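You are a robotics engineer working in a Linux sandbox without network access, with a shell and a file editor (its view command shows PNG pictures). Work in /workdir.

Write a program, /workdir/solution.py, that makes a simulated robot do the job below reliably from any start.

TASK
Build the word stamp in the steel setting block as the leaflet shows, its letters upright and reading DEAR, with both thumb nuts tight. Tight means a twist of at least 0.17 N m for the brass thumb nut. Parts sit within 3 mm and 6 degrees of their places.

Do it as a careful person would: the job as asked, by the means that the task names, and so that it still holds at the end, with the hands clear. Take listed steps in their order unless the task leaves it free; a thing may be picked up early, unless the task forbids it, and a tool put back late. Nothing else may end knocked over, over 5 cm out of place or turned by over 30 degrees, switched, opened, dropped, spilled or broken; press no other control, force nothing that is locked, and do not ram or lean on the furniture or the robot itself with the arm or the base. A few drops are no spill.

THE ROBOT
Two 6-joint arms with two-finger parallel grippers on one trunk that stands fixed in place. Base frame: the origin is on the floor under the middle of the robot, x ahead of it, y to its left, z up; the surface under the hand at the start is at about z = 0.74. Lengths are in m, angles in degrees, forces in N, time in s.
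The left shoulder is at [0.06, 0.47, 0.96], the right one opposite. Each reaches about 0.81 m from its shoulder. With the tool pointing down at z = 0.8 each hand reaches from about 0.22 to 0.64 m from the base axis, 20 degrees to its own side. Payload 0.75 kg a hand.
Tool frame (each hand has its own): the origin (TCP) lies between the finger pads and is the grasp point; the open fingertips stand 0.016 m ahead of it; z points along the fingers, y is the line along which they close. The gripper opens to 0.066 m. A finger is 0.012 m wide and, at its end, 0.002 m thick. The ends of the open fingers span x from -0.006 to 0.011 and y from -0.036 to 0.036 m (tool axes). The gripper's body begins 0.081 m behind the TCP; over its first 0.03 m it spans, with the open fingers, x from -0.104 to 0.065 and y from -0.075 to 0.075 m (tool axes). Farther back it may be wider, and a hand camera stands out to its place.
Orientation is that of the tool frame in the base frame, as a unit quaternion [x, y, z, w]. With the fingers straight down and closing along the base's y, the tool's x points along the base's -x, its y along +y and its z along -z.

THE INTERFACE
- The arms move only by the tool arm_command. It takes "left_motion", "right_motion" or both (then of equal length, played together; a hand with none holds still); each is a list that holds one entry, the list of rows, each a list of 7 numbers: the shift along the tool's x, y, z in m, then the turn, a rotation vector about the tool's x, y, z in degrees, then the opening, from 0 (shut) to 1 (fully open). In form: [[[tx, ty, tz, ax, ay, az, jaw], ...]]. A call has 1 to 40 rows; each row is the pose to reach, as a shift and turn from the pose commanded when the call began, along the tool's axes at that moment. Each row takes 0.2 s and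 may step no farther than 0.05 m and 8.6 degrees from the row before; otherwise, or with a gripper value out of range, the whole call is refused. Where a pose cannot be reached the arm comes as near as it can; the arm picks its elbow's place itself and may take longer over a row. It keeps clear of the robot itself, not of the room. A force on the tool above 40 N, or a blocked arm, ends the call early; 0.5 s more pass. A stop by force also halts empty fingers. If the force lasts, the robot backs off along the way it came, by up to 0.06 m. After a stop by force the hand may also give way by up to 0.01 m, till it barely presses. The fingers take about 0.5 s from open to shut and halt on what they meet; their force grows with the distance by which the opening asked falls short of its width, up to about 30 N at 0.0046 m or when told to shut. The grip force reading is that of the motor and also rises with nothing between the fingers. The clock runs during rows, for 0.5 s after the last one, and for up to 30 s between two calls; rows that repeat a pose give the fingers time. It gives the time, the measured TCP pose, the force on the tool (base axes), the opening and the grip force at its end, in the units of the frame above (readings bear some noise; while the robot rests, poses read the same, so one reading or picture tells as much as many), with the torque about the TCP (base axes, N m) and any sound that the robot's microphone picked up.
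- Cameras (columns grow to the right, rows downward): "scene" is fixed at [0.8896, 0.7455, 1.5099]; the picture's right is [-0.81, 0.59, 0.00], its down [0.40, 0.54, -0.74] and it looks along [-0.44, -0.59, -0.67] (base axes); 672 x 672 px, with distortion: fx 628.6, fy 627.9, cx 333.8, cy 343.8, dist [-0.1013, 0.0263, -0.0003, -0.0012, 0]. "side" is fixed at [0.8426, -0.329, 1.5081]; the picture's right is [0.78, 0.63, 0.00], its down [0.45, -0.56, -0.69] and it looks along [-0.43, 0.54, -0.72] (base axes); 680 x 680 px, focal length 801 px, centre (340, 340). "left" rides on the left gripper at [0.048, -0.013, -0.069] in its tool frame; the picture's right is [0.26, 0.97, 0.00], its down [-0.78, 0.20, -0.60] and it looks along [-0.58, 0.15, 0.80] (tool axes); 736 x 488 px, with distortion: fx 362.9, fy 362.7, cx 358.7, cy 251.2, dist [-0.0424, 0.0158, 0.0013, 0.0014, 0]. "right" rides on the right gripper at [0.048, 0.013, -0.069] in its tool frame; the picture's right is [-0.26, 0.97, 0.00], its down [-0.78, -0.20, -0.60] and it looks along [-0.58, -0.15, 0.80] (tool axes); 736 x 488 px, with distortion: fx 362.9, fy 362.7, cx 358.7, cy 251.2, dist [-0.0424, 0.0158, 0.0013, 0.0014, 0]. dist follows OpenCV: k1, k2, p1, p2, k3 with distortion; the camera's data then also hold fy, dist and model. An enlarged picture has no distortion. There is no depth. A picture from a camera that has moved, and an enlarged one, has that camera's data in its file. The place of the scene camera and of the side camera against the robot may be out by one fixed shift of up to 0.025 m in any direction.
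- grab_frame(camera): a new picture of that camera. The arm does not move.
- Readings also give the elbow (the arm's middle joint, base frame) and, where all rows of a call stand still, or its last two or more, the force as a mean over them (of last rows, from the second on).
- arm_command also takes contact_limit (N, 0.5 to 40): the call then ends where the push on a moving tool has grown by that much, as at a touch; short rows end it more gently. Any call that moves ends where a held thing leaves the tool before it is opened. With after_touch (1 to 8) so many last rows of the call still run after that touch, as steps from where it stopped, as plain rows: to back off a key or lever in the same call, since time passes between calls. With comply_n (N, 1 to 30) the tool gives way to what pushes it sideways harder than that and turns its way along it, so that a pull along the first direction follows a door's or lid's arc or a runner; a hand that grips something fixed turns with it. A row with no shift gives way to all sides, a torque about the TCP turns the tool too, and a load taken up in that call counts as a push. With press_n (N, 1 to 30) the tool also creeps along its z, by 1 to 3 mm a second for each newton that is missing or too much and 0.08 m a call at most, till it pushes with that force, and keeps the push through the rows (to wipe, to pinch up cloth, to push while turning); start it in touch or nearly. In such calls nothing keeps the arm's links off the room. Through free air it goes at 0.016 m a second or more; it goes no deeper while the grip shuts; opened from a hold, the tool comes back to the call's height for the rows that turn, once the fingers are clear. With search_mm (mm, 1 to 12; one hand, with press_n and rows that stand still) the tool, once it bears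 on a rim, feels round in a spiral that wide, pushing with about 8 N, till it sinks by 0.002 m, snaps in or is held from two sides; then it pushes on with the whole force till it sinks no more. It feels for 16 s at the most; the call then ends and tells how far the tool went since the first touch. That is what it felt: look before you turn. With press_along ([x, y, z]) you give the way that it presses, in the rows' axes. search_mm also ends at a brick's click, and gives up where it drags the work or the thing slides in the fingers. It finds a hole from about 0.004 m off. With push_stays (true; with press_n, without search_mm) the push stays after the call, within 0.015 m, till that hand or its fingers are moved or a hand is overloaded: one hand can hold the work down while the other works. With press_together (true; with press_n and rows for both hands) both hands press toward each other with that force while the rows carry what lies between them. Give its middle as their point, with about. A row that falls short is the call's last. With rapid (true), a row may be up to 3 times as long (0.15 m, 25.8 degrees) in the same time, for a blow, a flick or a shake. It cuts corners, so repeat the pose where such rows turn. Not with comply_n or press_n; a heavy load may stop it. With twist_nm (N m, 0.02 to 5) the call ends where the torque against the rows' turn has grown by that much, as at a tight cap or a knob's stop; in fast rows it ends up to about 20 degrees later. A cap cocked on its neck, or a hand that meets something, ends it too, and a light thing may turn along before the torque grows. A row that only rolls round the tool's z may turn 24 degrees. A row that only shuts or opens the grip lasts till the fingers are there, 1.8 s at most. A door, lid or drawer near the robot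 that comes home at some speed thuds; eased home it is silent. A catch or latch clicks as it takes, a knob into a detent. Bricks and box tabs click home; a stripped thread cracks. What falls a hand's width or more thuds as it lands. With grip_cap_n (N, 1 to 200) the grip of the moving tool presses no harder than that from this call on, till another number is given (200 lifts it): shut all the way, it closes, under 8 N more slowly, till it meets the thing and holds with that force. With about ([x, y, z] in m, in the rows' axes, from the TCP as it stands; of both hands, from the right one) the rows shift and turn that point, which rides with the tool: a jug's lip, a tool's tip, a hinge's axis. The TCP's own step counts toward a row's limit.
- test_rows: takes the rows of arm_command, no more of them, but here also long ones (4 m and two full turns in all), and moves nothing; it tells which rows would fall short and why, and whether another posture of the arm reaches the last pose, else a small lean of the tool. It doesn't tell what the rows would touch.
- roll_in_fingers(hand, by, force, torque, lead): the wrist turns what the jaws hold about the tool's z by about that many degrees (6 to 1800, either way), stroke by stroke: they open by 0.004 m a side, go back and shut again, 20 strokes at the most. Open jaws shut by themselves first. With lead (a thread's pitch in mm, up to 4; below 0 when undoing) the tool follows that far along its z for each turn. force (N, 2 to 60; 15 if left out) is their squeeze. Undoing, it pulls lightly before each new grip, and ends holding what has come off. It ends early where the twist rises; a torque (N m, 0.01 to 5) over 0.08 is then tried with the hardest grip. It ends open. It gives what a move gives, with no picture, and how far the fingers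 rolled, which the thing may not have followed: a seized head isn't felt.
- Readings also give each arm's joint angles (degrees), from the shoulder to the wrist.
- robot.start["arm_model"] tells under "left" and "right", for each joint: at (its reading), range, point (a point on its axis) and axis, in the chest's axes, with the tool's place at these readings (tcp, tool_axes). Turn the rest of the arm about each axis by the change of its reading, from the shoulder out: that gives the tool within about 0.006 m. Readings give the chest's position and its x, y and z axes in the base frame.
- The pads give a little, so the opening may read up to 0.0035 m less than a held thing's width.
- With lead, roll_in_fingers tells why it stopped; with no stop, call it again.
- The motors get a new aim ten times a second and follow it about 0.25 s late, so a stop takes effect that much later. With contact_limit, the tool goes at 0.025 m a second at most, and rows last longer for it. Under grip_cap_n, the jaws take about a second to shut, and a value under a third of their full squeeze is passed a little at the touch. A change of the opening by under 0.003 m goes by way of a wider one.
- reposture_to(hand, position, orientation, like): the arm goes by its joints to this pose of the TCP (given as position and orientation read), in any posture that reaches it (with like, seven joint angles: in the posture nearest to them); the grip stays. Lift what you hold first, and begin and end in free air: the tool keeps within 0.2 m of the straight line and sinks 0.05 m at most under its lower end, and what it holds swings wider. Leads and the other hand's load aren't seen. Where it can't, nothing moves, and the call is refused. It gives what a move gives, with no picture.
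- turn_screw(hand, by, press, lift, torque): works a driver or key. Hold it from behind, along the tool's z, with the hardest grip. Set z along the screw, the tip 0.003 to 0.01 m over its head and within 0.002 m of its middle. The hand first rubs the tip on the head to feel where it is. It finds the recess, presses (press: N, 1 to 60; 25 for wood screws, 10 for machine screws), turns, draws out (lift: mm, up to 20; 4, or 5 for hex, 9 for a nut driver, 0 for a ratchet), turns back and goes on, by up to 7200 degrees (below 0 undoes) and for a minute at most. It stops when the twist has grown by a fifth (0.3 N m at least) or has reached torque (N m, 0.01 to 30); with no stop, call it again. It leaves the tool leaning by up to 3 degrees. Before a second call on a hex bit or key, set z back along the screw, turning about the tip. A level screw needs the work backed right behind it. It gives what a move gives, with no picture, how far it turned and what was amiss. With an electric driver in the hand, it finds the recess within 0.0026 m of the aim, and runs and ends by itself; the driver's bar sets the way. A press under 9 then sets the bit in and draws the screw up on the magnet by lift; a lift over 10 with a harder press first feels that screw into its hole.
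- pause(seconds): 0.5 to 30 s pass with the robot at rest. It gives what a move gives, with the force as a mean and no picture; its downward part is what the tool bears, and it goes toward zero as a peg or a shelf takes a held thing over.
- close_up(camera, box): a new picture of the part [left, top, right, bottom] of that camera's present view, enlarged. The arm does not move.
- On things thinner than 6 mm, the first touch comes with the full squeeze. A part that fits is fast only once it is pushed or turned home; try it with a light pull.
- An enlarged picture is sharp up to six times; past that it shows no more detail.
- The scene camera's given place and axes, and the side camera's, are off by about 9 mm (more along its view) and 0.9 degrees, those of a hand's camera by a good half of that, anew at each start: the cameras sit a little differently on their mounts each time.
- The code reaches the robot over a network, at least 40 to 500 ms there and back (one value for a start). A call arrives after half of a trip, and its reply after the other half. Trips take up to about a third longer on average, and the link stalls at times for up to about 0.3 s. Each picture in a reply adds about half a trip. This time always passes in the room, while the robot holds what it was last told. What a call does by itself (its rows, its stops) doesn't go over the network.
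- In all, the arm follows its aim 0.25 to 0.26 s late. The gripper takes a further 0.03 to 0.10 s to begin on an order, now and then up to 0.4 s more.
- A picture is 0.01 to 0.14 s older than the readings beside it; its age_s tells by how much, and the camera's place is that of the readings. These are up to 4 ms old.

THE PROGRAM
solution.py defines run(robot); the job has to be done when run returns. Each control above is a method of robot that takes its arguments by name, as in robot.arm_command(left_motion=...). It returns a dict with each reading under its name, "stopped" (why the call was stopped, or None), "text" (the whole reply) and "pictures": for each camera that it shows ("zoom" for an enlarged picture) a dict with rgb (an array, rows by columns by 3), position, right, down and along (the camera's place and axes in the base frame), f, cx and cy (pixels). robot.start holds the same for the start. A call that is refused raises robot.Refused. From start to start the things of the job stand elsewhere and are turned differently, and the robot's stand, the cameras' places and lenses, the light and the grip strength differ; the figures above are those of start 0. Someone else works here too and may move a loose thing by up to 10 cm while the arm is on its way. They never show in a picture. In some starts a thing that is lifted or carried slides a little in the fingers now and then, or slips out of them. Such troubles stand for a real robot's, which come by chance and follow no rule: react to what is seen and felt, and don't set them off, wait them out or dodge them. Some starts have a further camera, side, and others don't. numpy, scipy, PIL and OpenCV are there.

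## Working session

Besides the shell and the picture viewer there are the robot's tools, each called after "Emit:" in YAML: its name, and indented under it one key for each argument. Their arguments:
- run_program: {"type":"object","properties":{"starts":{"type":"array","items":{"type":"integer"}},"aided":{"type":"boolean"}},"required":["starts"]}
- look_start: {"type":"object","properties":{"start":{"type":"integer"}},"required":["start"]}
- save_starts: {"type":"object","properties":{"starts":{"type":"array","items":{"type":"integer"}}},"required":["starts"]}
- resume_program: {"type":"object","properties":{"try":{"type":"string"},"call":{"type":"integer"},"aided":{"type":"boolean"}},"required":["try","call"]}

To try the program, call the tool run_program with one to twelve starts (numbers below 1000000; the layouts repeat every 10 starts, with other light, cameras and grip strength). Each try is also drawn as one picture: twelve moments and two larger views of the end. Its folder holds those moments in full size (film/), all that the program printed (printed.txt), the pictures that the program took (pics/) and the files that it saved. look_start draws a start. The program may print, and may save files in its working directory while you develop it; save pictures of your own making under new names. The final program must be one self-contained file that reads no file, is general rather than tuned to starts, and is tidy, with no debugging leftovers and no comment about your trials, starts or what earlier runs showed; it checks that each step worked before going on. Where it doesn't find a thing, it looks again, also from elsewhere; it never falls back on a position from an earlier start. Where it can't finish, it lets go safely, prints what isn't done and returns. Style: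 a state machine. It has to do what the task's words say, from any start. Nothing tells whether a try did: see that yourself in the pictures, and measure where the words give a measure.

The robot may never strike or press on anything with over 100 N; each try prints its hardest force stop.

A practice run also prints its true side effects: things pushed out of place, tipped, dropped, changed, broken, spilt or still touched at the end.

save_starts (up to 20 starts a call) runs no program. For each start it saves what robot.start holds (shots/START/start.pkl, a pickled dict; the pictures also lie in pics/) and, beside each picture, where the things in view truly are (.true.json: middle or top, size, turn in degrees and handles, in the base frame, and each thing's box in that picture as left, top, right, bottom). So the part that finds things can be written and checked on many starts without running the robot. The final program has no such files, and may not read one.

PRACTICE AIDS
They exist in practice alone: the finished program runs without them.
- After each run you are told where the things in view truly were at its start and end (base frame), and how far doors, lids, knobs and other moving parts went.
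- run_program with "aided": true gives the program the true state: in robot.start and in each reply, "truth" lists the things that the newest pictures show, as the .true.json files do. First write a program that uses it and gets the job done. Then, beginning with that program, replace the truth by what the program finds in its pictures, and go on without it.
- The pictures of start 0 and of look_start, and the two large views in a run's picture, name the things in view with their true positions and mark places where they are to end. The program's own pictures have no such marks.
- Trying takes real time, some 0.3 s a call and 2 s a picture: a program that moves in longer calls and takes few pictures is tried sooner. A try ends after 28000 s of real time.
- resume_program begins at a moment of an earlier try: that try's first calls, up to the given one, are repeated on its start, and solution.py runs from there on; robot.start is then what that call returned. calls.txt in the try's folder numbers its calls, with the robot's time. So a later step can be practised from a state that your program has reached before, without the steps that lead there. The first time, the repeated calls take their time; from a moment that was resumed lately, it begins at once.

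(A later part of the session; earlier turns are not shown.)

```bash
cd /workdir; cat src/f_eyes.py src/g_arm.py src/h_plan.py
```

```text
# ---------------------------------------------------------------- looking

ZONE = (0.22, 0.6), (-0.3, 0.42)
CELL = 2 * MM


class Eyes:
    """Reads the hand cameras' pictures into the belief."""

    def __init__(self, parts, mounts):
        self.parts = parts
        self.belief = Belief(parts)
        for side, mount in mounts.items():
            self.belief.support[side, 'mount'], self.belief.base[side, 'mount'] = side, mount
        self.picture = self.side = self.camera = self.fingers = None
        xs, ys = np.meshgrid(*(np.arange(low, high, CELL) for low, high in ZONE))
        self.cells = np.dstack([xs, ys, np.full(xs.shape, TABLE_Z)])
        self.bare = np.zeros(self.cells.shape[:2], bool)

    def show(self, side, picture, q, opening):
        """Makes this picture, taken at joint readings q, the one that is looked at."""
        self.picture, self.side, self.camera = picture, side, (side, 'mount')
        self.fingers = fingers_shape(opening)
        self.belief.arm_at(side, q)

    def screens(self, belief, but=None):
        """What may hide edges in the picture: the fingers and the known parts."""
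        back = inv(belief.place(self.camera))
        bodies = [(self.fingers.solids, back @ belief.place(self.side), 0.8 * MM)]
        return bodies + [(part.look.shape.solids, back @ belief.place(part), 0.5 * MM)
                         for part in self.parts if part is not but and belief.knows(part)]

    def gauge_fingers(self):
        """Finds the empty fingers in the picture, which tells how the camera sits on the hand."""
        place, cov = self.belief.expect(self.camera, self.side)
        cov = cov + spread(0.3, 0.1)
        sight = Sight(self.picture, self.fingers, place, cov, hunt(self.picture, self.fingers, place, cov, []), [])
        if sight.score < 0.5:
            return False
        self.belief.learn(self.camera, self.side, sight, 0.05)
        return True

    def sight(self, belief, part, slack, pinned=False, least=0.3):
        """The part as seen near where the belief has it, give or take slack; None if it isn't there."""
        place, cov = belief.expect(self.camera, part)
        cov = cov + slack + spread(0.2, 0.2)
        cloud = cov
        if pinned:
            ray = unit(inv(place)[:3, 3])
            pin = np.diag([0, 0, 0, 0, 0, np.radians(part.look.yaw_step) ** -2])
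            pin[:3, :3] = (np.eye(3) - np.outer(ray, ray)) / (1.2 * part.look.grain * MM) ** 2
            cloud = np.linalg.inv(np.linalg.inv(cov) + pin)
        shape, others = part.look.shape, self.screens(belief, part)
        sight = Sight(self.picture, shape, place, cov, hunt(self.picture, shape, place, cloud, others), others)
        sight.painted = sight.score > 0 and (least < 0.1 or self.painted(part.look, sight.place, others))
        self.last = sight
        return sight if sight.painted and sight.score > part.look.surest and sight.share > least else None

    def painted(self, look, place, others):
        spots = apply(place, look.spots)
        pixels = self.picture.pixels(spots)
        which = self.picture.inside(pixels) & unhidden(spots, others + [(look.shape.solids, place, -0.3 * MM)])
        return which.mean() > 0.15 and look.paint(self.picture.sample(pixels[which][None])[0], which)

    def agrees(self, part, sight):
        """Takes in a sight if it suits the belief; tells whether it did."""
        trial = self.belief.copy()
        self.surprise = trial.learn(self.camera, part, sight, part.look.size)
        if self.surprise < 20:
            self.belief = trial
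        return self.surprise < 20

    def confirm(self, part, least=0.3):
        """Whether the part shows where it is believed to be, which sharpens the belief."""
        sight = self.sight(self.belief, part, spread(0, 0), least=least)
        return bool(sight) and self.agrees(part, sight)

    def track(self, part, slack, least=0.3):
        """Updates a part that may have moved by about slack; tells whether it was seen."""
        sight = self.sight(self.belief, part, slack, least=least)
        if sight and not self.agrees(part, sight):
            self.belief.loosen(part, slack)
            self.belief.learn(self.camera, part, sight, part.look.size)
        return bool(sight)

    def doubt(self, part, side, tool):
        """How roughly (m) one picture from this tool pose would place a part that stands level."""
        back = inv(tool @ self.belief.between(side, (side, 'mount'))[0])
        bodies = [(self.fingers.solids, back @ tool, 2 * MM)]
        for other in self.parts:
            if other is not part and self.belief.knows(other):
                held = self.belief.support[other] == side
                place = tool @ self.belief.between(side, other)[0] if held else self.belief.place(other)
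                bodies.append((other.look.shape.solids, back @ place, 2 * MM))
        place = back @ self.belief.place(part)
        edges = Edges(self.picture, part.look.shape, place, bodies, 1)
        if edges.count < 8:
            return np.inf
        rates = edges.rates(place)[0][:, [0, 1, 5]] / (1, 1, 0.06)
        return np.sqrt(np.trace(np.linalg.inv(rates.T @ rates + np.eye(3))))

    def find(self, part, bounds, tries=3):
        """Seeks a part on the table within bounds (x and y ranges); tells whether it was seen."""
        camera, table = self.belief.place(self.camera), self.belief.place(TABLE)
        fingers = self.screens(self.belief)[:1]
        best = None
        for guess in scan(self.picture, part.look, inv(camera) @ table, bounds, fingers, tries):
            trial = self.belief.copy()
            trial.seat(part, TABLE, inv(table) @ camera @ guess, ON_TABLE)
            if self.taken(trial, part):
                continue
            sight = self.sight(trial, part, spread(0, 0), pinned=True)
            if sight and (best is None or sight.score * sight.share ** 0.5 > best[0]):
                best = sight.score * sight.share ** 0.5, trial, sight
        if best is None:
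            return False
        _, trial, sight = best
        self.last = sight
        if self.belief.support.get(part) == TABLE:
            sight = self.same_way(part, sight, trial)
            if self.agrees(part, sight):
                return True
        trial.learn(self.camera, part, sight, part.look.size)
        self.belief = trial
        return True

    def taken(self, trial, part):
        """Whether another part is known to stand where the trial has this one."""
        at = trial.place(part)[:3, 3]
        return any(other is not part and other.look is part.look and trial.knows(other)
                   and np.linalg.norm(trial.place(other)[:3, 3] - at) < 0.018 for other in self.parts)

    def same_way(self, part, sight, trial):
        """Of the turns at which a part looks the same, takes the one nearest to its believed turn."""
        turned = yaw_of(inv(sight.place) @ self.belief.between(self.camera, part)[0])
        flip = turn('z', turned - wrap(turned, part.look.period))
        trial.base[part] = trial.base[part] @ flip
        carry = adjoint(flip)
        sight.place, sight.info, sight.pull = sight.place @ flip, carry.T @ sight.info @ carry, carry.T @ sight.pull
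        return sight

    def map_table(self):
        """Notes which of the table's cells in view are bare, that is, free of edges."""
        points = apply(inv(self.belief.place(self.camera)), self.cells)
        pixels = self.picture.pixels(points)
        seen = self.picture.inside(pixels, 6) & (points[..., 2] > 0.5 * np.linalg.norm(points, axis=2))
        fingers = [(solids, place, 3 * MM) for solids, place, _ in self.screens(self.belief)[:1]]
        seen[seen] = unhidden(points[seen], fingers)
        edgy = cv2.dilate(np.linalg.norm(directions(self.picture.rgb, 1.0), axis=2), None)
        self.bare[seen] = self.picture.sample(pixels, edgy)[seen] < 0.2


# ---------------------------------------------------------------- moving

SAG = np.array([0.0, -1.13, -0.38, 0.0, 0.0, 0.0])
PLAY = np.array([0.12, 0.72, 0.33, 0.09, 0.1, 0.22])
FULL_OPENING = 0.066


class Trouble(Exception):
    """A step didn't work as it should."""


def line(sign, start, end, step=0.02):
    """Joint angles along the straight way from start to end, with the wrist kept within its range."""
    a, b = tool_at(sign, start)[:3, 3], tool_at(sign, end)[:3, 3]
    count = int(max(np.linalg.norm(b - a) / step, np.abs(end - start).max() / (step * 400))) + 1
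    shares = np.arange(1, count) / count
    return [joints_for(sign, pose(tool_at(sign, start + s * (end - start))[:3, :3], a + s * (b - a)))
            for s in shares] + [end]


class Arm:
    """One arm, led joint by joint so that its sag and the play of its friction are made up for."""

    def __init__(self, robot, side):
        self.robot, self.side, self.sign = robot, side, SIDES[side]
        self.sag, self.way = SAG.copy(), np.zeros(6)
        self.jaw = FULL_OPENING
        self.read(robot.start)
        self.aim = self.q + SAG
        self.mount = inv(self.tool) @ Picture(robot.start['pictures'][side]).given

    def read(self, reply):
        side = self.side
        self.reply = reply
        self.tool = pose(Rotation.from_quat(reply[side + '_orientation']).as_matrix(), reply[side + '_position'])
        self.q = joints_for(self.sign, self.tool)
        self.opening = reply[side + '_gripper_width']
        self.push = reply.get(side + '_mean force', reply[side + '_ft_force'])[2]

    def call(self, control, **arguments):
        try:
            self.read(getattr(self.robot, control)(**arguments))
        except self.robot.Refused as refusal:
            raise Trouble(f'{control} was refused: {refusal}')
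        return self.reply

    def rows(self, steps, **options):
        """Plays rows given as poses from the present aim; tells why they were stopped, if they were."""
        jaw = float(np.clip(self.jaw / FULL_OPENING, 0, 1))
        rows = [[*step[:3].tolist(), *np.degrees(step[3:]).tolist(), jaw] for step in steps]
        return self.call('arm_command', **{self.side + '_motion': [rows]}, **options)['stopped']

    def anchor(self, q):
        """Goes to joint angles q through free air, after which the aim is known exactly."""
        tool = tool_at(self.sign, q + SAG)
        self.call('reposture_to', hand=self.side, position=tool[:3, 3].tolist(),
                  orientation=Rotation.from_matrix(tool[:3, :3]).as_quat().tolist(),
                  like=np.insert(q, 2, 0.0).tolist())
        self.aim, self.sag = q + SAG, SAG.copy()
        self.way = np.sign(self.aim - self.sag - self.q)

    def lost_aim(self):
        """After the robot has moved its aim by itself, it lies about where the arm rests."""
        self.sag = SAG.copy()
        self.aim = self.q + SAG + self.way * PLAY

    def visit(self, aims):
        """Plays one row for each of these nearby aims; tells why it was stopped, if it was."""
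        back = inv(tool_at(self.sign, self.aim))
        before, stopped = self.q, self.rows([step_of(back @ tool_at(self.sign, aim)) for aim in aims])
        self.aim = aims[-1]
        self.way = np.where(np.abs(self.q - before) > 0.15, np.sign(self.q - before), self.way)
        if stopped:
            self.lost_aim()
        return stopped

    def trim(self, change):
        """Turns the wrist's three joints a little. They stick in small moves, so they are shaken loose first."""
        wanted, aim = self.q[3:] + change, self.aim.copy()
        moved = np.abs(change) > (0.07, 0.07, 0.25)
        aim[3:] = np.where(moved, wanted, self.q[3:]) + self.sag[3:]
        shaken = aim - np.r_[0, 0, 0, 0.8 * moved]
        stopped = self.visit([shaken, shaken, aim, aim])
        self.sag[3:] += 0.5 * moved * np.clip(wanted - self.q[3:], -0.5, 0.5)
        return stopped

    def sink(self, drop, straight):
        """Lowers the aim by the shoulder alone, or straight down with the wrist's help."""
        rates, change = jacobian(self.sign, self.q), np.zeros(6)
        joints, axes = ([1, 3, 4], [0, 1, 2]) if straight else ([1], [2])
        change[joints] = np.degrees(np.linalg.solve(rates[axes][:, joints], -drop * UP[axes]))
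        return self.visit([self.aim + change * share for share in (0.5, 1, 1, 1)])

    def follow(self, path, rest=2, **options):
        """Leads the arm along a path of joint readings; tells why it was stopped, if it was."""
        aims, turning_point = [self.aim], self.q.copy()
        led = np.zeros(6, bool)
        for q in path:
            moved = np.abs(q - turning_point) > 0.03
            self.way = np.where(moved, np.sign(q - turning_point), self.way)
            turning_point = np.where(moved, q, turning_point)
            led |= moved
            aims += line(self.sign, aims[-1], np.where(led, q + self.sag + self.way * PLAY, self.aim), 0.04)
        aims = [self.aim] + self.paced(aims) + [aims[-1]] * rest
        while len(aims) > 1:
            back = inv(tool_at(self.sign, aims[0]))
            steps = [step_of(back @ tool_at(self.sign, aim)) for aim in aims[1:41]]
            count = next((i for i, step in enumerate(steps) if np.linalg.norm(step[3:]) > 2.8), len(steps))
            stopped = self.rows(steps[:count], **options)
            aims = aims[count:]
            self.aim = aims[0]
            if stopped:
                self.lost_aim()
                return stopped
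        self.sag += 0.7 * led * np.clip(self.aim - self.q - self.sag - self.way * PLAY, -1, 1)
        return None

    def paced(self, aims):
        """The aims as rows of an even pace that starts and ends gently."""
        tools = [tool_at(self.sign, aim) for aim in aims]
        steps = [step_of(inv(a) @ b) for a, b in zip(tools, tools[1:])]
        costs = [max(np.linalg.norm(s[:3]) / 0.035, np.degrees(np.linalg.norm(s[3:])) / 7.5) + 1e-6 for s in steps]
        marks = np.r_[0, np.cumsum(costs)]
        times = np.linspace(0, 1, int(1.3 * marks[-1] + 1.5 * np.sqrt(marks[-1])) + 2)[1:]
        along = marks[-1] * (0.5 * times + 0.5 * times ** 2 * (3 - 2 * times))
        return list(np.array([np.interp(along, marks, joint) for joint in np.array(aims).T]).T)

    def grip(self, opening, **options):
        self.jaw = opening
        self.rows([np.zeros(6)] * 3, **options)

    def picture(self, box=None):
        if box is None:
            picture = Picture(self.robot.grab_frame(camera=self.side)['pictures'][self.side])
        else:
            picture = Picture(self.robot.close_up(camera=self.side, box=box)['pictures']['zoom'])
        self.tool = picture.given @ inv(self.mount)
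        self.q = joints_for(self.sign, self.tool)
        return picture


# ---------------------------------------------------------------- planning

REACH, EASY_REACH = 0.598, 0.585
CLUTTER_Z = TABLE_Z + 0.04
FAR_X, FAR_Z = 0.585, 0.935
PICK_GAP, LEAVE_GAP = 6 * MM, 3 * MM
RELAY_COST = 1.5


def skin(solid, spacing):
    """Points all over the surface of a convex body."""
    points = []
    for a, b, c in solid.points[ConvexHull(solid.points).simplices]:
        count = int(np.linalg.norm([b - a, c - b, a - c], axis=1).max() / spacing) + 1
        points += [a + ((b - a) * i + (c - a) * j) / count for i in range(count + 1) for j in range(count + 1 - i)]
    points = np.array(points)
    return np.vstack([solid.points, points[np.unique(np.round(points / spacing), axis=0, return_index=True)[1]]])


FINGERS = np.vstack([skin(solid, spacing * MM) for solid, spacing in zip(fingers_shape(MM).solids, (5, 9, 5, 9))])
BULK = np.vstack([skin(solid, 16 * MM) for solid in (
    box(-34, 28, -75, 75, -111, -81), box(-27, 29, -55, 55, -81, -62), box(-115, -34, -28, 28, -150, -90),
    box(28, 72, -40, 40, -111, -58), drum(0, (-240, 40), (-111, 40)))])


class Move:
    """One pick and place: a part, the hand and its hold, and the place on a support where it is to go."""

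    def __init__(self, part, side, hold, support, place):
        self.part, self.side, self.hold, self.support, self.place = part, side, hold, support, place


class Room:
    """Tells where a hand may be, among the known things other than the ones left out."""

    def __init__(self, belief, parts, but=()):
        self.belief, self.bodies = belief, []
        for part in parts:
            if part not in but and belief.knows(part):
                back = inv(belief.place(part))
                self.bodies += [(solid, back, part.berth) for solid in part.bulk]

    def gap(self, points):
        """How far the points keep from the things; more than 0.03 m counts as far."""
        least, middle = 1.0, points.mean(axis=0)
        radius = np.linalg.norm(points - middle, axis=1).max() + 0.03
        for solid, back, berth in self.bodies:
            if solid.distance(apply(back, middle)) < radius:
                local = apply(back, points)
                near = np.all((local > solid.low - 0.03) & (local < solid.high + 0.03), axis=1)
                if near.any():
                    least = min(least, solid.distance(local[near]).min() - berth)
        return least

    def arm_cost(self, side, tool):
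        """How awkward this tool pose is for the arm and the body of the hand; inf where it can't be."""
        sign = SIDES[side]
        far = np.linalg.norm(apply(tool, (0, 0, -HAND)) - apply(self.belief.stand(side), shoulder_of(sign)))
        bulk = apply(tool, BULK)
        if far > REACH or bulk[:, 2].min() < CLUTTER_Z - 0.012:
            return np.inf
        q = self.belief.readings_for(side, tool)
        if np.any(q < LIMITS[:, 0] + 6) or np.any(q > LIMITS[:, 1] - 6) or q[4] < 15:
            return np.inf
        _, elbow, wrist, _ = links(sign, q)
        gap = min(self.gap(bulk), self.gap(np.linspace(elbow[:3, 3], wrist[:3, 3], 12) - 0.04 * UP))
        if gap < 4 * MM:
            return np.inf
        beyond = max(0.0, bulk[bulk[:, 2] < FAR_Z, 0].max(initial=0) - FAR_X)
        return (100 * max(0.0, far - EASY_REACH) + 80 * max(0.0, 0.016 - gap) + (150 * beyond) ** 2
                + angle_between(tool[:3, 2], -UP) ** 2 / 800)

    def finger_gap(self, tool, opening):
        points = FINGERS.copy()
        points[:, 1] += np.sign(points[:, 1]) * opening / 2
        return self.gap(apply(tool, points))

    def cost(self, side, at, hold, gap):
        """How awkward it is to have a hold on a part at this pose, with the fingers gap away from it."""
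        tool = at @ hold.tool
        cost = self.arm_cost(side, tool)
        if cost == np.inf:
            return cost
        free = self.finger_gap(shift(z=2.5 * MM) @ tool, min(hold.width + 2 * gap, FULL_OPENING))
        return np.inf if free < 0 else cost + 200 * max(0.0, 3 * MM - free)

    def passes(self, side, path, opening, load):
        """Whether the hand and its load (points in the tool frame) get along a path of joint readings."""
        for q in path:
            tool = self.belief.tool(side, q)
            bulk = apply(tool, BULK)
            if self.gap(bulk) < 4 * MM or self.finger_gap(tool, opening) < 8 * MM:
                return False
            if np.any((bulk[:, 0] > FAR_X + 0.015) & (bulk[:, 2] < FAR_Z)):
                return False
            if len(load) and self.gap(apply(tool, load)) < 8 * MM:
                return False
        return True


def cheapest(options):
    """Of options (cost, ...) the possible ones, the cheapest first."""
    return sorted((option for option in options if option[0] < np.inf), key=lambda option: option[0])


def cheapest_at(room, options, at, gap):
    """The cheapest of options (cost, side, hold) once the part stands at this pose."""
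    best = np.inf, None, None
    for cost, side, hold in options[:40]:
        if cost < best[0]:
            best = min(best, (cost + room.cost(side, at, hold, gap), side, hold), key=lambda option: option[0])
    return best


def plan_move(room, part, support, seats, spots):
    """The next move that brings a part to one of its seats on support, or to a spot from where it can go on."""
    start, under = room.belief.place(part), room.belief.place(support)
    ways = list(itertools.product(SIDES, part.holds))
    picks = cheapest((hold.cost + room.cost(side, start, hold, PICK_GAP), side, hold) for side, hold in ways)
    ends = {(side, hold): min(((room.cost(side, under @ seat, hold, LEAVE_GAP), seat) for seat in seats),
                              key=lambda option: option[0]) for side, hold in ways if hold.final}
    best, move = np.inf, None
    for cost, side, hold in picks:
        if hold.final and cost + ends[side, hold][0] < best:
            best, move = cost + ends[side, hold][0], Move(part, side, hold, support, ends[side, hold][1])
    lasts = cheapest((hold.cost + cost, side, hold) for (side, hold), (cost, _) in ends.items())
    if not picks or not lasts:
        return None
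    for spot in spots:
        if RELAY_COST + picks[0][0] + lasts[0][0] > best - 0.05:
            break
        cost, side, hold = cheapest_at(room, picks, spot, LEAVE_GAP)
        if RELAY_COST + cost + lasts[0][0] < best:
            cost += RELAY_COST + cheapest_at(room, lasts, spot, PICK_GAP)[0]
            if cost < best:
                best, move = cost, Move(part, side, hold, TABLE, inv(room.belief.place(TABLE)) @ spot)
    return move


def free_spots(eyes, room, part):
    """Poses on the bare table, in reach of both hands where possible, at which the part has room."""
    space = cv2.distanceTransform(np.pad(eyes.bare, 1).astype(np.uint8), cv2.DIST_L2, 5)[1:-1, 1:-1] * CELL
    length, width = np.ptp(part.look.corners[:, :2], axis=0)
    spine = np.linspace(-1, 1, 7)[:, None] * (max(length - width, 0) / 2, 0, 0)
    xs, ys = np.meshgrid(np.arange(0.28, 0.5, 0.02), np.arange(-0.12, 0.3, 0.02))
    places = sorted(zip(xs.ravel(), ys.ravel()), key=lambda at: np.hypot(at[0] - 0.33, at[1]))
    table, taken = room.belief.place(TABLE)[2, 3], []
    for x, y in places:
        if len(taken) >= 12 or any(np.hypot(x - a, y - b) < 0.03 for a, b in taken):
            continue
        for yaw in np.arange(0, max(part.look.period, 90), 30):
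            spot = shift(x, y, table) @ turn('z', yaw)
            columns, rows = np.rint((apply(spot, spine)[:, :2] - eyes.cells[0, 0, :2]) / CELL).astype(int).T
            if (space[rows.clip(0, len(space) - 1), columns.clip(0, space.shape[1] - 1)].min() > width / 2 + 0.012
                    and room.gap(apply(spot, np.vstack([part.look.corners, spine]))) > 0.015):
                taken += [(x, y)] * ((x, y) not in taken)
                yield spot
```

```bash
cd /workdir; cat src/i_skills.py src/j_job.py
```

```text
# ---------------------------------------------------------------- skills

PARKING = {'left': hanging((0.27, 0.36, 1.1), -15), 'right': hanging((0.28, -0.34, 1.07), 15)}
HUBS = {'left': (0.35, 0.08), 'right': (0.35, -0.1)}
TOUCH = 7.0
STANDING = spread((6, 6, 0.1), (0.1, 0.1, 5))
IN_FINGERS, IN_SEAT = spread(2, 5), spread(1.5, 3)


def raised(place, height):
    return shift(z=height) @ place


class Hands:
    """What the arms do with the parts, guided by the hand cameras."""

    def __init__(self, robot, parts):
        self.parts, self.arms = parts, {side: Arm(robot, side) for side in SIDES}
        self.eyes = Eyes(parts, {side: arm.mount for side, arm in self.arms.items()})
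        self.gauged, self.parked = set(), set()

    @property
    def belief(self):
        for side, arm in self.arms.items():
            if self.eyes.belief.joints.get(side) is not arm.q:
                self.eyes.belief.arm_at(side, arm.q)
        return self.eyes.belief

    def held(self, side):
        return next((part for part in self.parts if self.belief.support.get(part) == side), None)

    def room(self, but=()):
        return Room(self.belief, self.parts, list(but) + [self.held(side) for side in SIDES])

    # ---- going about

    def path(self, side, tools, start=None):
        path = [self.arms[side].q if start is None else start]
        for tool in tools:
            path += line(SIDES[side], path[-1], self.belief.readings_for(side, tool))
        return path[1:]

    @staticmethod
    def check(side, stopped):
        if stopped:
            raise Trouble(f'the {side} arm was stopped: {stopped}')

    def follow(self, side, path):
        self.check(side, self.arms[side].follow(path))

    def go(self, side, *tools):
        self.follow(side, self.path(side, tools))

    def travel(self, side, goal):
        """Takes the hand up, over and down to goal, as low as the things on the way allow."""
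        for other in SIDES:
            if other != side:
                self.park(other)
        self.parked.discard(side)
        self.follow(side, self.route(side, goal))

    def route(self, side, goal):
        arm, room, part, start = self.arms[side], self.room(), self.held(side), self.belief.place(side)
        load = apply(self.belief.between(side, part)[0], part.look.corners) if part else np.zeros((0, 3))
        lowest = np.vstack([load, (0, 0, FINGERTIP * MM)])
        floor = CLUTTER_Z + max(-(lowest @ tool[2, :3]).min() for tool in (start, goal))
        for height in floor + np.array([0, 0.025, 0.05, 0.09, 0.15, 0.27]):
            up, over = (raised(tool, max(0.0, height - tool[2, 3])) for tool in (start, goal))
            hub = [pose(tool[:3, :3], (*HUBS[side], tool[2, 3])) for tool in (up, over)]
            for stops in ([over], hub + [over]):
                rise = self.path(side, [up])
                across = self.path(side, stops, rise[-1])
                if room.passes(side, across, max(arm.opening, arm.jaw), load):
                    return rise + across + self.path(side, [goal], across[-1])
        raise Trouble(f'there is no free way for the {side} hand')

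    def park(self, side):
        if side not in self.parked:
            self.follow(side, self.route(side, PARKING[side]))
            self.parked.add(side)

    def rise(self):
        """Takes both hands straight up, over everything, and then to their parking places."""
        for side, arm in self.arms.items():
            arm.jaw = FULL_OPENING
            arm.anchor(joints_for(arm.sign, raised(arm.tool, max(0.0, 1.07 - arm.tool[2, 3]))))
        for side in sorted(SIDES, key=lambda side: -abs(self.arms[side].tool[1, 3])):
            self.arms[side].anchor(joints_for(SIDES[side], PARKING[side]))
            self.parked.add(side)

    # ---- looking

    def look(self, side, box=None):
        arm = self.arms[side]
        picture = arm.picture(box)
        self.eyes.show(side, picture, arm.q, arm.opening)
        if box is None and not self.held(side):
            if side not in self.gauged and self.eyes.gauge_fingers():
                self.gauged.add(side)
            self.eyes.map_table()

    def track(self, part, least=0.3):
        """Updates a part from the last picture, seeking it farther off if it stood on the table."""
        support = self.belief.support.get(part)
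        if support != TABLE:
            return self.eyes.track(part, IN_FINGERS if support in SIDES else IN_SEAT, least)
        x, y = self.belief.place(part)[:2, 3]
        return (self.eyes.track(part, STANDING, least)
                or self.eyes.find(part, ((x - 0.12, x + 0.12), (y - 0.12, y + 0.12))))

    def confirm_all(self, but=()):
        """Sharpens the belief on all the resting parts that show where they should."""
        for part in self.parts[:-1]:
            if part not in but and self.belief.knows(part) and self.belief.support[part] not in SIDES:
                self.eyes.confirm(part)

    # ---- fine moves

    def offset(self, key, goal):
        """The shift and turn, in base axes, that take a hand or what it holds to goal."""
        now = self.belief.place(key)
        twist = rotvec(goal @ inv(now))
        if key not in SIDES and key.look.period == 1:
            twist = rotvec(swing(now[:3, 2], goal[:3, 2]))
        return goal[:3, 3] - now[:3, 3], twist

    def tool_for(self, side, key, goal):
        """The tool pose that brings key, the hand or what it holds, to goal."""
        point, twist = self.belief.place(key)[:3, 3], self.offset(key, goal)[1]
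        return pose(rotation(twist), goal[:3, 3]) @ shift(*-point) @ self.belief.place(side)

    def centre(self, side, key, goal, tolerance):
        """Trims the wrist till key will pass through goal when the shoulder alone lowers the arm."""
        arm = self.arms[side]
        for _ in range(6):
            way, twist = self.offset(key, goal)
            rates = jacobian(arm.sign, arm.q)
            rates[:3] += np.cross(rates[3:].T, self.belief.between(side, key)[0][:3, 3] @ arm.tool[:3, :3].T).T
            change = np.linalg.solve(rates[[0, 1, 2, 5]][:, [1, 3, 4, 5]], np.r_[way, twist[2]])[1:]
            self.miss = rates[:2, 3:] @ change
            if np.linalg.norm(self.miss) < tolerance and abs(np.degrees(change[2])) < 0.45 or way[2] > -0.5 * MM:
                return
            self.check(side, arm.trim(np.clip(np.degrees(change), -4, 4)))

    def lower(self, side, key, goal, straight_from, beyond=0.0):
        """Lowers key to goal, or beyond it, till it meets something; tells how far over goal it ends."""
        for _ in range(30):
            height = -self.offset(key, goal)[0][2]
            if height + beyond < 0.8 * MM or self.arms[side].push > TOUCH:
                break
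            straight = height < straight_from
            self.check(side, self.arms[side].sink(min(height + beyond, (3.0 if straight else 1.8) * MM), straight))
        return height

    # ---- pick and place

    def sight_for_pick(self, move):
        """Looks at the part to be picked; tells whether it still is about where the move was planned for."""
        before = self.belief.place(move.part)
        self.look(move.side)
        self.confirm_all(but=[move.part])
        if not self.track(move.part):
            self.belief.forget(move.part)
            raise Trouble(f'the {move.part} is not where it was')
        moved = step_of(inv(before) @ self.belief.place(move.part))
        return np.linalg.norm(moved[:3]) < 0.012 and np.degrees(np.linalg.norm(moved[3:])) < 12

    def grasp(self, move):
        """Closes the hand on the part where it stands; False if it has moved so that a new plan is needed."""
        part, side, hold, arm = move.part, move.side, move.hold, self.arms[move.side]
        arm.jaw = FULL_OPENING
        self.travel(side, raised(self.belief.place(part) @ hold.tool, 0.06))
        if not self.sight_for_pick(move):
            return False
        arm.jaw = min(hold.width + 2 * PICK_GAP, FULL_OPENING)
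        self.go(side, *(raised(self.belief.place(part) @ hold.tool, height) for height in (0.045, 0.02)))
        if not self.sight_for_pick(move):
            return False
        goal = self.belief.place(part) @ hold.tool
        self.go(side, raised(goal, 0.006))
        self.centre(side, side, goal, 0.9 * MM)
        if self.lower(side, side, goal, 0) > 4 * MM:
            raise Trouble(f'the fingers met something on their way down to the {part}')
        arm.grip(0)
        if not -4.5 * MM < arm.opening - hold.width < 2 * MM:
            raise Trouble(f'the fingers closed to {arm.opening / MM:.1f} mm on the {part}')
        slid = step_of(self.belief.between(side, part)[0] @ hold.tool) * (1, 0, 1, 0, 1, 0)
        place = pose_of(slid) @ inv(hold.tool)
        carry = adjoint(inv(place))
        self.belief.seat(part, side, place, carry @ spread((0.8, 0.4, 0.8), (1, 1, 0.8)) @ carry.T)
        return True

    def check_held(self, move):
        if self.arms[move.side].opening < move.hold.width - 6 * MM:
            raise Trouble(f'the {move.part} has left the fingers')

    def over_goal(self, move, height):
        """The tool pose at which the held part is this high over its goal."""
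        return self.tool_for(move.side, move.part, raised(self.goal(move), height))

    def goal(self, move):
        return self.belief.place(move.support) @ move.place

    def release(self, move, cov):
        """Opens the fingers, leaves the part on its support and lifts the hand clear of it."""
        side, arm = move.side, self.arms[move.side]
        place = self.belief.between(move.support, move.part)[0]
        level = pose(turn('z', yaw_of(place))[:3, :3], (*place[:2, 3], move.place[2, 3]))
        arm.grip(min(move.hold.width + 2 * LEAVE_GAP, FULL_OPENING))
        self.belief.seat(move.part, move.support, level, cov)
        self.go(side, raised(self.belief.place(side), 0.05))
        arm.grip(FULL_OPENING)

    def set_down(self, move):
        self.travel(move.side, self.over_goal(move, 0.025))
        self.check_held(move)
        self.look(move.side)
        self.confirm_all()
        self.track(move.part)
        self.go(move.side, self.over_goal(move, 0.004))
        self.lower(move.side, move.part, self.goal(move), np.inf, beyond=4 * MM)
        self.release(move, spread((2, 2, 0.1), (0.1, 0.1, 3)))

    def stack(self, part):
        """The part and all that it rests on, from the table up."""
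        return [] if part == TABLE or part in SIDES else self.stack(self.belief.support[part]) + [part]

    def vantage(self, move):
        """A tool pose near the goal from which the held part hides least of what it goes into."""
        over, room, arm = self.over_goal(move, move.part.mouth + 0.027), self.room(), self.arms[move.side]
        load = apply(self.belief.between(move.side, move.part)[0], move.part.look.corners)
        options = [(0.5, over)]
        for x, y in itertools.product((0, -0.03, 0.03, 0.06), (0, -0.03, 0.03, -0.055, 0.055)):
            way = over[:3, :2] @ (x, y)
            tool = shift(*way[:2]) @ over
            if room.arm_cost(move.side, tool) < 3 and (x == y == 0 or room.passes(
                    move.side, [self.belief.readings_for(move.side, tool)], arm.opening, load)):
                options.append((self.eyes.doubt(move.support, move.side, tool) + 0.002 * np.hypot(x, y), tool))
        return cheapest(options)[0][1]

    def sight_seat(self, move):
        """Looks at the held part and at what it goes into; tells whether that showed."""
        self.check_held(move)
        self.look(move.side)
        self.track(move.part)
        stack = self.stack(move.support)
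        self.confirm_all(but=stack)
        return any([self.track(part, least=0.15) for part in stack])

    def insert(self, move, depth):
        """Lowers the held part into its seat; tells whether it got to within depth of it."""
        part, side = move.part, move.side
        self.go(side, self.over_goal(move, part.mouth + 0.022), self.over_goal(move, part.mouth + 0.007))
        self.check_held(move)
        self.look(side)
        self.track(part)
        for other in self.parts:
            if other is not part and self.belief.knows(other) and move.support in self.stack(other):
                self.eyes.confirm(other, least=0.04)
        self.centre(side, part, raised(self.goal(move), part.mouth), 0.5 * MM)
        return self.lower(side, part, self.goal(move), part.mouth - 2 * MM, beyond=3 * MM) < depth

    def sight_seated(self, move):
        self.look(move.side)
        for part in self.stack(move.part):
            self.track(part)


# ---------------------------------------------------------------- the job

VIEWS = [('left', (0.28, 0.19, 1.04), -15), ('left', (0.27, 0.05, 1.02), -15), ('left', (0.29, -0.05, 0.98), -15),
         ('left', (0.36, 0.1, 1.0), 60), ('right', (0.27, -0.08, 1.0), 15), ('right', (0.36, -0.03, 0.98), -50)]
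STUD_REACH = 0.586
SEATED = spread((0.8, 0.8, 0.7), (1.5, 1.5, 2))


class State(enum.Enum):
    SURVEY, CHOOSE, PICK, DRAW, SET_DOWN, INSERT, SCREW, VERIFY, RECOVER, RETREAT, END = range(11)


class Job:
    def __init__(self, robot):
        self.parts = make_parts()
        self.block, self.frame, self.handle, *self.letters, first, second, self.leaflet = self.parts
        self.nuts = [first, second]
        self.hands = Hands(robot, self.parts)
        self.eyes = self.hands.eyes
        self.steps = [self.frame] + self.letters + [self.handle] + self.nuts
        self.done, self.move, self.troubles = [], None, 0

    @property
    def belief(self):
        return self.hands.belief

    def run(self):
        self.hands.rise()
        state = State.SURVEY
        while state is not State.END:
            try:
                state = getattr(self, state.name.lower())()
            except Trouble as trouble:
                print(f'{state.name.lower()}: {trouble}')
                self.troubles += 1
                state = State.END

    def missing(self):
        return [part for part in [self.leaflet] + self.parts[:-1] if not self.belief.knows(part)]

    def survey(self):
        for count, (side, at, yaw) in enumerate(VIEWS):
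            if count > 1 and not self.missing():
                return State.CHOOSE
            self.hands.travel(side, hanging(at, yaw))
            self.hands.look(side)
            self.hands.confirm_all()
            for part in self.missing():
                if part is self.leaflet:
                    self.eyes.find(part, ((0.25, 0.55), (0.3, 0.8)), 8)
                else:
                    self.eyes.find(part, ZONE)
        if self.missing():
            raise Trouble(f'not found: {self.missing()}')
        return State.CHOOSE

    def seats(self, part):
        """What a part goes on, and its places there."""
        if part is self.frame:
            return self.block, [shift(z=POCKET_FLOOR * MM) @ turn('z', yaw) for yaw in (0, 180)]
        if part is self.handle:
            return self.frame, [shift(z=PLATE_SEAT * MM) @ turn('z', yaw) for yaw in (0, 180)]
        if part in self.letters:
            reading = turn('z', 180 * (self.belief.place(self.frame)[1, 0] > 0))
            return self.frame, [reading @ shift((self.letters.index(part) - 1.5) * PITCH * MM, 0, LETTER_SEAT * MM)]
        taken = [np.sign(self.belief.between(self.frame, nut)[0][0, 3]) for nut in self.nuts if nut in self.done]
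        return self.frame, [shift(end * STUD_X * MM, 0, NUT_SEAT * MM) @ turn('z', yaw)
                            for end in (-1, 1) if end not in taken for yaw in range(0, 360, 45)]

    def choose(self):
        part = next((part for part in self.steps if part not in self.done), None)
        if part is None:
            return State.RETREAT
        room = self.hands.room([part])
        self.move = plan_move(room, part, *self.seats(part), free_spots(self.eyes, room, part))
        if self.move is None:
            raise Trouble(f'there is no way to move the {part}')
        return State.PICK

    def pick(self):
        if not self.hands.grasp(self.move):
            return State.CHOOSE
        return State.SET_DOWN if self.move.support == TABLE else State.INSERT

    def set_down(self):
        self.hands.set_down(self.move)
        return State.CHOOSE

    def insert(self):
        move, hands = self.move, self.hands
        hands.travel(move.side, hands.vantage(move))
        if not hands.sight_seat(move):
            raise Trouble(f'the {move.support} is not where it was')
        hands.travel(move.side, hands.over_goal(move, move.part.mouth + 0.025))
        for _ in range(4):
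            if hands.insert(move, 9 * MM if move.part in self.nuts else 3 * MM):
                break
        else:
            raise Trouble(f'the {move.part} does not go in')
        if move.part in self.nuts:
            return State.SCREW
        hands.release(move, SEATED)
        return State.VERIFY

    def screw(self):
        move, arm = self.move, self.hands.arms[self.move.side]
        for _ in range(3):
            reply = arm.call('roll_in_fingers', hand=move.side, by=1800, force=15, torque=0.25, lead=1.0)
            print(reply['text'])
            break
        arm.lost_aim()
        self.hands.release(move, SEATED)
        return State.VERIFY

    def verify(self):
        move = self.move
        self.hands.sight_seated(move)
        self.done.append(move.part)
        return State.CHOOSE

    def retreat(self):
        for side in SIDES:
            self.hands.park(side)
        return State.END


def run(robot):
    Job(robot).run()
```

```bash
cd /workdir; cat tools/devlog.py tools/dev.py tools/build.py tools/mont.py; echo ------; cat runs/019_start49/log.txt | tail -40; ls runs/019_start49
```

```text
# ---- dev logging (appended at build time only)
import sys,pickle,time,traceback,os
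np.set_printoptions(precision=2,suppress=True,linewidth=200)
_LOG=open('log.txt','w'); _N=[0]; _J=[None]
def log(*a): print(*a,file=_LOG,flush=True)
def S6(T): return step_of(T)*[1e3,1e3,1e3,57.296,57.296,57.296]
def draw(pic,items,others=(),img=None):
    im=np.ascontiguousarray(pic.rgb[:,:,::-1].astype(np.uint8)) if img is None else img
    for shape,place in items:
        e=Edges(pic,shape,place,others,3,piece_px=9)
        if not e.count: continue
        g,w=e.match(np.zeros(e.count),1.0)
        for p,ww in zip(e.origin,w):
            cv2.circle(im,tuple(int(round(v*16)) for v in p),14,(0,255,0) if ww>0.15 else (255,0,255),-1,cv2.LINE_AA,4)
    return im
def overlay(eyes):
    B=eyes.belief; im=draw(eyes.picture,[(eyes.fingers,B.between(eyes.camera,eyes.side)[0])])
    for p in eyes.parts:
        if B.knows(p): im=draw(eyes.picture,[(p.look.shape,B.between(eyes.camera,p)[0])],eyes.screens(B,p),im)
    return im
_pend=[None]
def _flush():
    if _pend[0]:
        eyes,name=_pend[0]; _pend[0]=None
        im=overlay(eyes); cv2.putText(im,name,(5,20),0,.6,(0,255,255),2); cv2.imwrite(name+'.jpg',im)
def _wrap(cls,name,after=None,before=None):
    f=getattr(cls,name)
    def g(self,*a,**k):
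        if before: before(self,*a,**k)
        r=f(self,*a,**k)
        if after: after(self,r,*a,**k)
        return r
    setattr(cls,name,g)
def _call(self,r,control,**k):
    _N[0]+=1
    if control not in('grab_frame','close_up'):
        log('   #%d t%.0f %s %s xyz'%(_N[0],r['clock'],self.side[0],control[:4]),self.tool[:3,3]*1e3,'F',np.array(r.get(self.side+'_mean force',r[self.side+'_ft_force'])),'w %.1f'%(self.opening*1e3),'g %.0f'%r[self.side+'_gripper_force'],r['stopped'] or '', *[l for l in r['text'].split('\n') if 'sound' in l or 'heard' in l])
    if control=='roll_in_fingers': log(r['text'])
_wrap(Arm,'call',_call,lambda s,c,**k:_flush())
_wrap(Arm,'picture',lambda s,r,*a:_N.__setitem__(0,_N[0]+1),lambda s,*a:_flush())
def _look(self,r,side,box=None):
    _pend[0]=(self.eyes,'v%03d'%_N[0]); log('  look v%03d'%_N[0],side,box or '')
    B=self.eyes.belief; P=self.parts; ix=lambda k:P.index(k) if k in P else k
    pickle.dump(dict(x=B.x,cov=B.cov,support={ix(k):ix(v) for k,v in B.support.items()},base={ix(k):v for k,v in B.base.items()},joints=B.joints,side=side,opening=self.arms[side].opening,bare=np.packbits(self.eyes.bare),truth=self.arms[side].reply.get('truth')),open('v%03d.pkl'%_N[0],'wb'))
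_wrap(Hands,'look',_look)
def _rel(self,part):
    B=self.belief
    if not B.knows(part): return ''
    return '%s %s'%(B.support[part],S6(B.between(B.support[part],part)[0]))
_sight=Eyes.sight
def _s(self,belief,part,slack,pinned=False,least=.3):
    r=_sight(self,belief,part,slack,pinned,least); s=self.last
    if not pinned and s.count and (slack.any() or (not r and s.share>least)): log('     sight',part,'ok' if r else 'NO','%.2f/%.2f'%(s.score,s.share),'paint' if s.painted else 'nopaint','moved',S6(inv(belief.between(self.camera,part)[0])@s.place))
    return r
Eyes.sight=_s
_wrap(Eyes,'track',lambda s,r,p,*a,**k:r and log('      ->',p,'on',_rel(s,p),'chi %.0f'%s.surprise))
_wrap(Eyes,'agrees',lambda s,r,p,*a:r or log('      surprise',p,'%.0f'%s.surprise))
_wrap(Hands,'centre',lambda s,r,*a:log('      centred',s.miss*1e3))
_wrap(Arm,'trim',None,lambda s,c:log('      trim',c))
_wrap(Eyes,'find',lambda s,r,p,*a,**k:log('     find',p,r,*(['%.2f/%.2f'%(s.last.score,s.last.share),_rel(s,p)] if r else [])))
_wrap(Eyes,'gauge_fingers',lambda s,r:log('     gauge',r))
_OFF=['']
_wrap(Hands,'offset',lambda s,r,key,goal:log('      off',key,r[0]*1e3,np.degrees(r[1])) if sys._getframe(2).f_code.co_name in('lower','centre') else None)
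def _mv(m): return 'None' if m is None else '%s %s hold %s -> %s %s'%(m.part,m.side,np.r_[m.hold.tool[:3,3]*1e3,yaw_of(m.hold.tool@turn('y',180)),angle_between(m.hold.tool[:3,2],-UP)],m.support,S6(m.place))
for _st in State:
    if hasattr(Job,_st.name.lower()):
        _wrap(Job,_st.name.lower(),(lambda s,r:log('  move',_mv(s.move))) if _st.name=='CHOOSE' else None,(lambda n:lambda s:log('==',n,s.move.part if s.move else '','cpu %.0f'%time.process_time()))(_st.name))
_ti=Trouble.__init__
def _t(self,*a): log('!! TROUBLE',*a); _ti(self,*a)
Trouble.__init__=_t
_run=run
def run(robot):
    try: _run(robot)
    finally: _flush()
import sys,json,pickle,glob,time,os
sys.path.insert(0,'/workdir/tools')
from mont import mont
for f in sorted(glob.glob('/workdir/src/[a-z]_*.py')): exec(compile(open(f).read(),f,'exec'))
np.set_printoptions(precision=2,suppress=True,linewidth=170)
def loadpic(base):
    d=json.load(open(base+'.json')); d['rgb']=cv2.imread(base+'.png')[:,:,::-1]; return Picture(d)
def loadpk(f):
    d=pickle.load(open(f,'rb')); return Picture(d['pic']),d['r']
def truepose(x,y,yaw,z=0.74): return shift(x,y,z)@turn('z',yaw)
def draw(pic,items,scale=1,others=(),img=None):
    im=cv2.resize(pic.rgb[:,:,::-1].astype(np.uint8),None,fx=scale,fy=scale,interpolation=cv2.INTER_CUBIC) if img is None else img
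    im=np.ascontiguousarray(im)
    for shape,place in items:
        e=Edges(pic,shape,place,others,3,piece_px=7)
        if not e.count: continue
        g,w=e.match(np.zeros(e.count),1.0)
        for p,ww in zip(e.origin,w):
            cv2.circle(im,tuple(int(round(v*16)) for v in (p+.5)*scale-.5),16,(0,255,0) if ww>0.15 else (255,0,255),-1,cv2.LINE_AA,4)
    return im
def overlay(eyes,scale=1):
    B=eyes.belief; im=draw(eyes.picture,[(eyes.fingers,B.between(eyes.camera,eyes.side)[0])],scale)
    for p in eyes.parts:
        if B.knows(p): im=draw(eyes.picture,[(p.look.shape,B.between(eyes.camera,p)[0])],scale,eyes.screens(B,p),im)
    return im
def P6(v): return pose_of(np.r_[np.array(v[:3])*MM,np.radians(v[3:6])])
def S6(T): return step_of(T)*[1e3,1e3,1e3,57.296,57.296,57.296]
def toolof(r,side): return pose(Rotation.from_quat(r[side+'_orientation']).as_matrix(),r[side+'_position'])
NAMES={'steel setting block':0,'letter frame':1,'red stamp handle':2,'letter block':3,'brass thumb nut':7,'stamp leaflet':9}
def layout(s):
    """true poses of the parts of a layout, in make_parts order"""
    best={}
    for st in (s%10,s%10+10):
        for f in sorted(glob.glob(f'/workdir/shots/{st}/pics/*.true.json')):
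            T=json.load(open(f))['things']
            for n,i in NAMES.items():
                L=[truepose(*t['centre'][:2],t['yaw']) for t in T if t['name']==n]
                if len(L)>len(best.get(i,[])): best[i]=L
    return [t for i in sorted(best) for t in best[i]]
def errors(eyes,truth):
    out=[]
    for i,p in enumerate(eyes.parts):
        if not eyes.belief.knows(p): out.append('--'); continue
        if i>=len(truth): out.append('(%.3f,%.3f,%.0f)'%(*eyes.belief.place(p)[:2,3],yaw_of(eyes.belief.place(p)))); continue
        T=eyes.belief.place(p); c=[truth[7],truth[8]] if i in(7,8) else [truth[i]]
        t=min(c,key=lambda t:np.linalg.norm((t-T)[:3,3])); d=(T-t)[:3,3]*1e3
        out.append('%.1f,%.1f,%.0f'%(d[0],d[1],wrap(yaw_of(T)-yaw_of(t),p.look.period)))
    return ' | '.join(out)
PARTS=make_parts()
def restore(run,n):
    """Eyes as they were just after look n of a run (before tracking)"""
    d=pickle.load(open(f'{run}/v{n:03d}.pkl','rb')); ix=lambda k:PARTS[k] if isinstance(k,int) else k
    E=Eyes(PARTS,{}); B=E.belief; B.x,B.cov,B.joints=d['x'],d['cov'],d['joints']
    B.support={ix(k):ix(v) for k,v in d['support'].items()}; B.base={ix(k):v for k,v in d['base'].items()}
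    f=sorted((x for x in glob.glob(f'{run}/pics/*.json') if '/000_' not in x and 'true' not in x),key=lambda x:int(os.path.basename(x).split('_')[0]))[looks(run).index(n)]
    E.show(d['side'],loadpic(f[:-5]),B.joints[d['side']],d['opening']); E.bare=np.unpackbits(d['bare'])[:E.bare.size].reshape(E.bare.shape)>0
    E.truth=d['truth']; return E
def looks(run): return sorted(int(os.path.basename(f)[1:-4]) for f in glob.glob(run+'/v*.pkl'))
"""build.py [last_letter] [extra files...] : concatenates src parts (up to last_letter) and extras into solution.py"""
import sys,glob,os
last=sys.argv[1] if len(sys.argv)>1 else 'z'
text=''.join(open(f).read() for f in sorted(glob.glob('/workdir/src/[a-z]_*.py')) if os.path.basename(f)[0]<=last)
for f in sys.argv[2:]: text+='\n\n'+open(f).read()
compile(text,'solution.py','exec'); open('/workdir/solution.py','w').write(text); print(len(text.splitlines()),'lines')
import sys, cv2, numpy as np
def mont(files, cols, out, scale=1.0):
    ims=[cv2.imread(f) if isinstance(f,str) else f for f in files]
    ims=[cv2.resize(i,None,fx=scale,fy=scale,interpolation=cv2.INTER_AREA if scale<1 else cv2.INTER_CUBIC) for i in ims]
    h=max(i.shape[0] for i in ims); w=max(i.shape[1] for i in ims)
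    rows=(len(ims)+cols-1)//cols
    M=np.zeros((rows*h,cols*w,3),np.uint8)
    for k,i in enumerate(ims):
        M[(k//cols)*h:(k//cols)*h+i.shape[0],(k%cols)*w:(k%cols)*w+i.shape[1]]=i
    cv2.imwrite(out,M)
if __name__=='__main__':
    mont(sys.argv[4:],int(sys.argv[2]),sys.argv[1],float(sys.argv[3]))
------
     find handle True 0.80/0.75 table [299.85 218.57  -0.     0.03   0.01  83.46]
     find letter D True 0.90/0.71 table [ 509.2   222.02    0.      0.      0.   -136.42]
     find letter E True 0.80/0.89 table [365.73 338.26   0.    -0.    -0.   151.  ]
     find letter A False
     find letter R True 0.90/0.76 table [483.05 301.52   0.    -0.    -0.    29.63]
     find first nut False
     find second nut False
   #7 t26 l arm_ xyz [ 276.8   41.9 1018.5] F [-2.91  5.56 -2.68] w 65.9 g 0 
  look v008 left 
     sight letter E NO 0.80/0.90 nopaint moved [ 0.44 -0.11  0.27 -0.05  0.03  1.4 ]
     find letter A True 0.91/0.96 table [ 408.64   19.51    0.      0.      0.   -170.07]
     find first nut True 0.89/0.64 table [373.81 -29.04   0.     0.    -0.    -0.  ]
     find second nut True 0.72/0.64 table [479.63  12.41   0.     0.     0.    -0.  ]
== CHOOSE  cpu 17
  move frame left hold [-0.   0.  22.5  0.   0. ] -> setting block [  0.    0.    9.5   0.    0.  180. ]
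== PICK frame cpu 18
   #9 t36 l arm_ xyz [369.   94.8 825.3] F [ 0.64 -1.11  1.79] w 65.9 g 0 
  look v010 left 
     sight frame ok 0.97/0.82 paint moved [ 0.19  0.1  -0.84 -0.16 -0.01  0.08]
      -> frame on table [360.71  99.64  -0.05  -0.05  -0.01  90.24] chi 8
   #11 t40 l arm_ xyz [365.6  91.4 783.4] F [ 0.91 -0.76  1.75] w 50.0 g 0 
  look v012 left 
     sight letter E NO 0.88/0.32 nopaint moved [-0.04 -0.06 -0.02  0.   -0.02 -0.16]
     sight frame ok 0.88/0.85 paint moved [ 0.19 -0.08 -0.29 -0.04 -0.26 -0.03]
      -> frame on table [360.5   99.69  -0.05  -0.01  -0.06  90.22] chi 3
   #13 t43 l arm_ xyz [365.2  91.8 769.1] F [ 0.42 -0.75  1.79] w 50.0 g 0 
      off left [ 0.04 -0.05 -6.23] [ 0.11 -0.1   0.09]
      trim [-0.   -0.74  0.1 ]
   #14 t44 l arm_ xyz [366.5  90.9 766.6] F [-1.8  2.4  0.9] w 50.0 g 0 
      off left [-1.3   0.77 -3.67] [0.25 0.24 0.24]
      centred [-0.39 -0.36]
      off left [-1.3   0.77 -3.67] [0.25 0.24 0.24]
   #15 t46 l arm_ xyz [366.6  90.9 766.3] F [ 0.6  -0.39  1.72] w 50.0 g 0 
      off left [-1.42  0.75 -3.34] [0.41 0.41 0.32]
   #16 t47 l arm_ xyz [365.3  92.6 763. ] F [-1.09  1.75  1.34] w 50.0 g 0 
      off left [-0.1  -0.97 -0.14] [-0.15 -0.01  0.23]
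   #17 t49 l arm_ xyz [365.6  92.9 762.8] F [-0.93  1.01  3.7 ] w 37.8 g 24 
== INSERT frame cpu 20
   #18 t53 l arm_ xyz [372.8 106.5 802.2] F [-2.7  2.7  0.3] w 0.1 g 19 stopped in row 12 (left hand): the held thing left the tool; the commanded pose is now the measured one
!! TROUBLE the left arm was stopped: stopped in row 12 (left hand): the held thing left the tool; the commanded pose is now the measured one
calls.txt
film
film.png
log.txt
pics
printed.txt
solution.py
v006.jpg
v006.pkl
v008.jpg
v008.pkl
v010.jpg
v010.pkl
v012.jpg
v012.pkl
```

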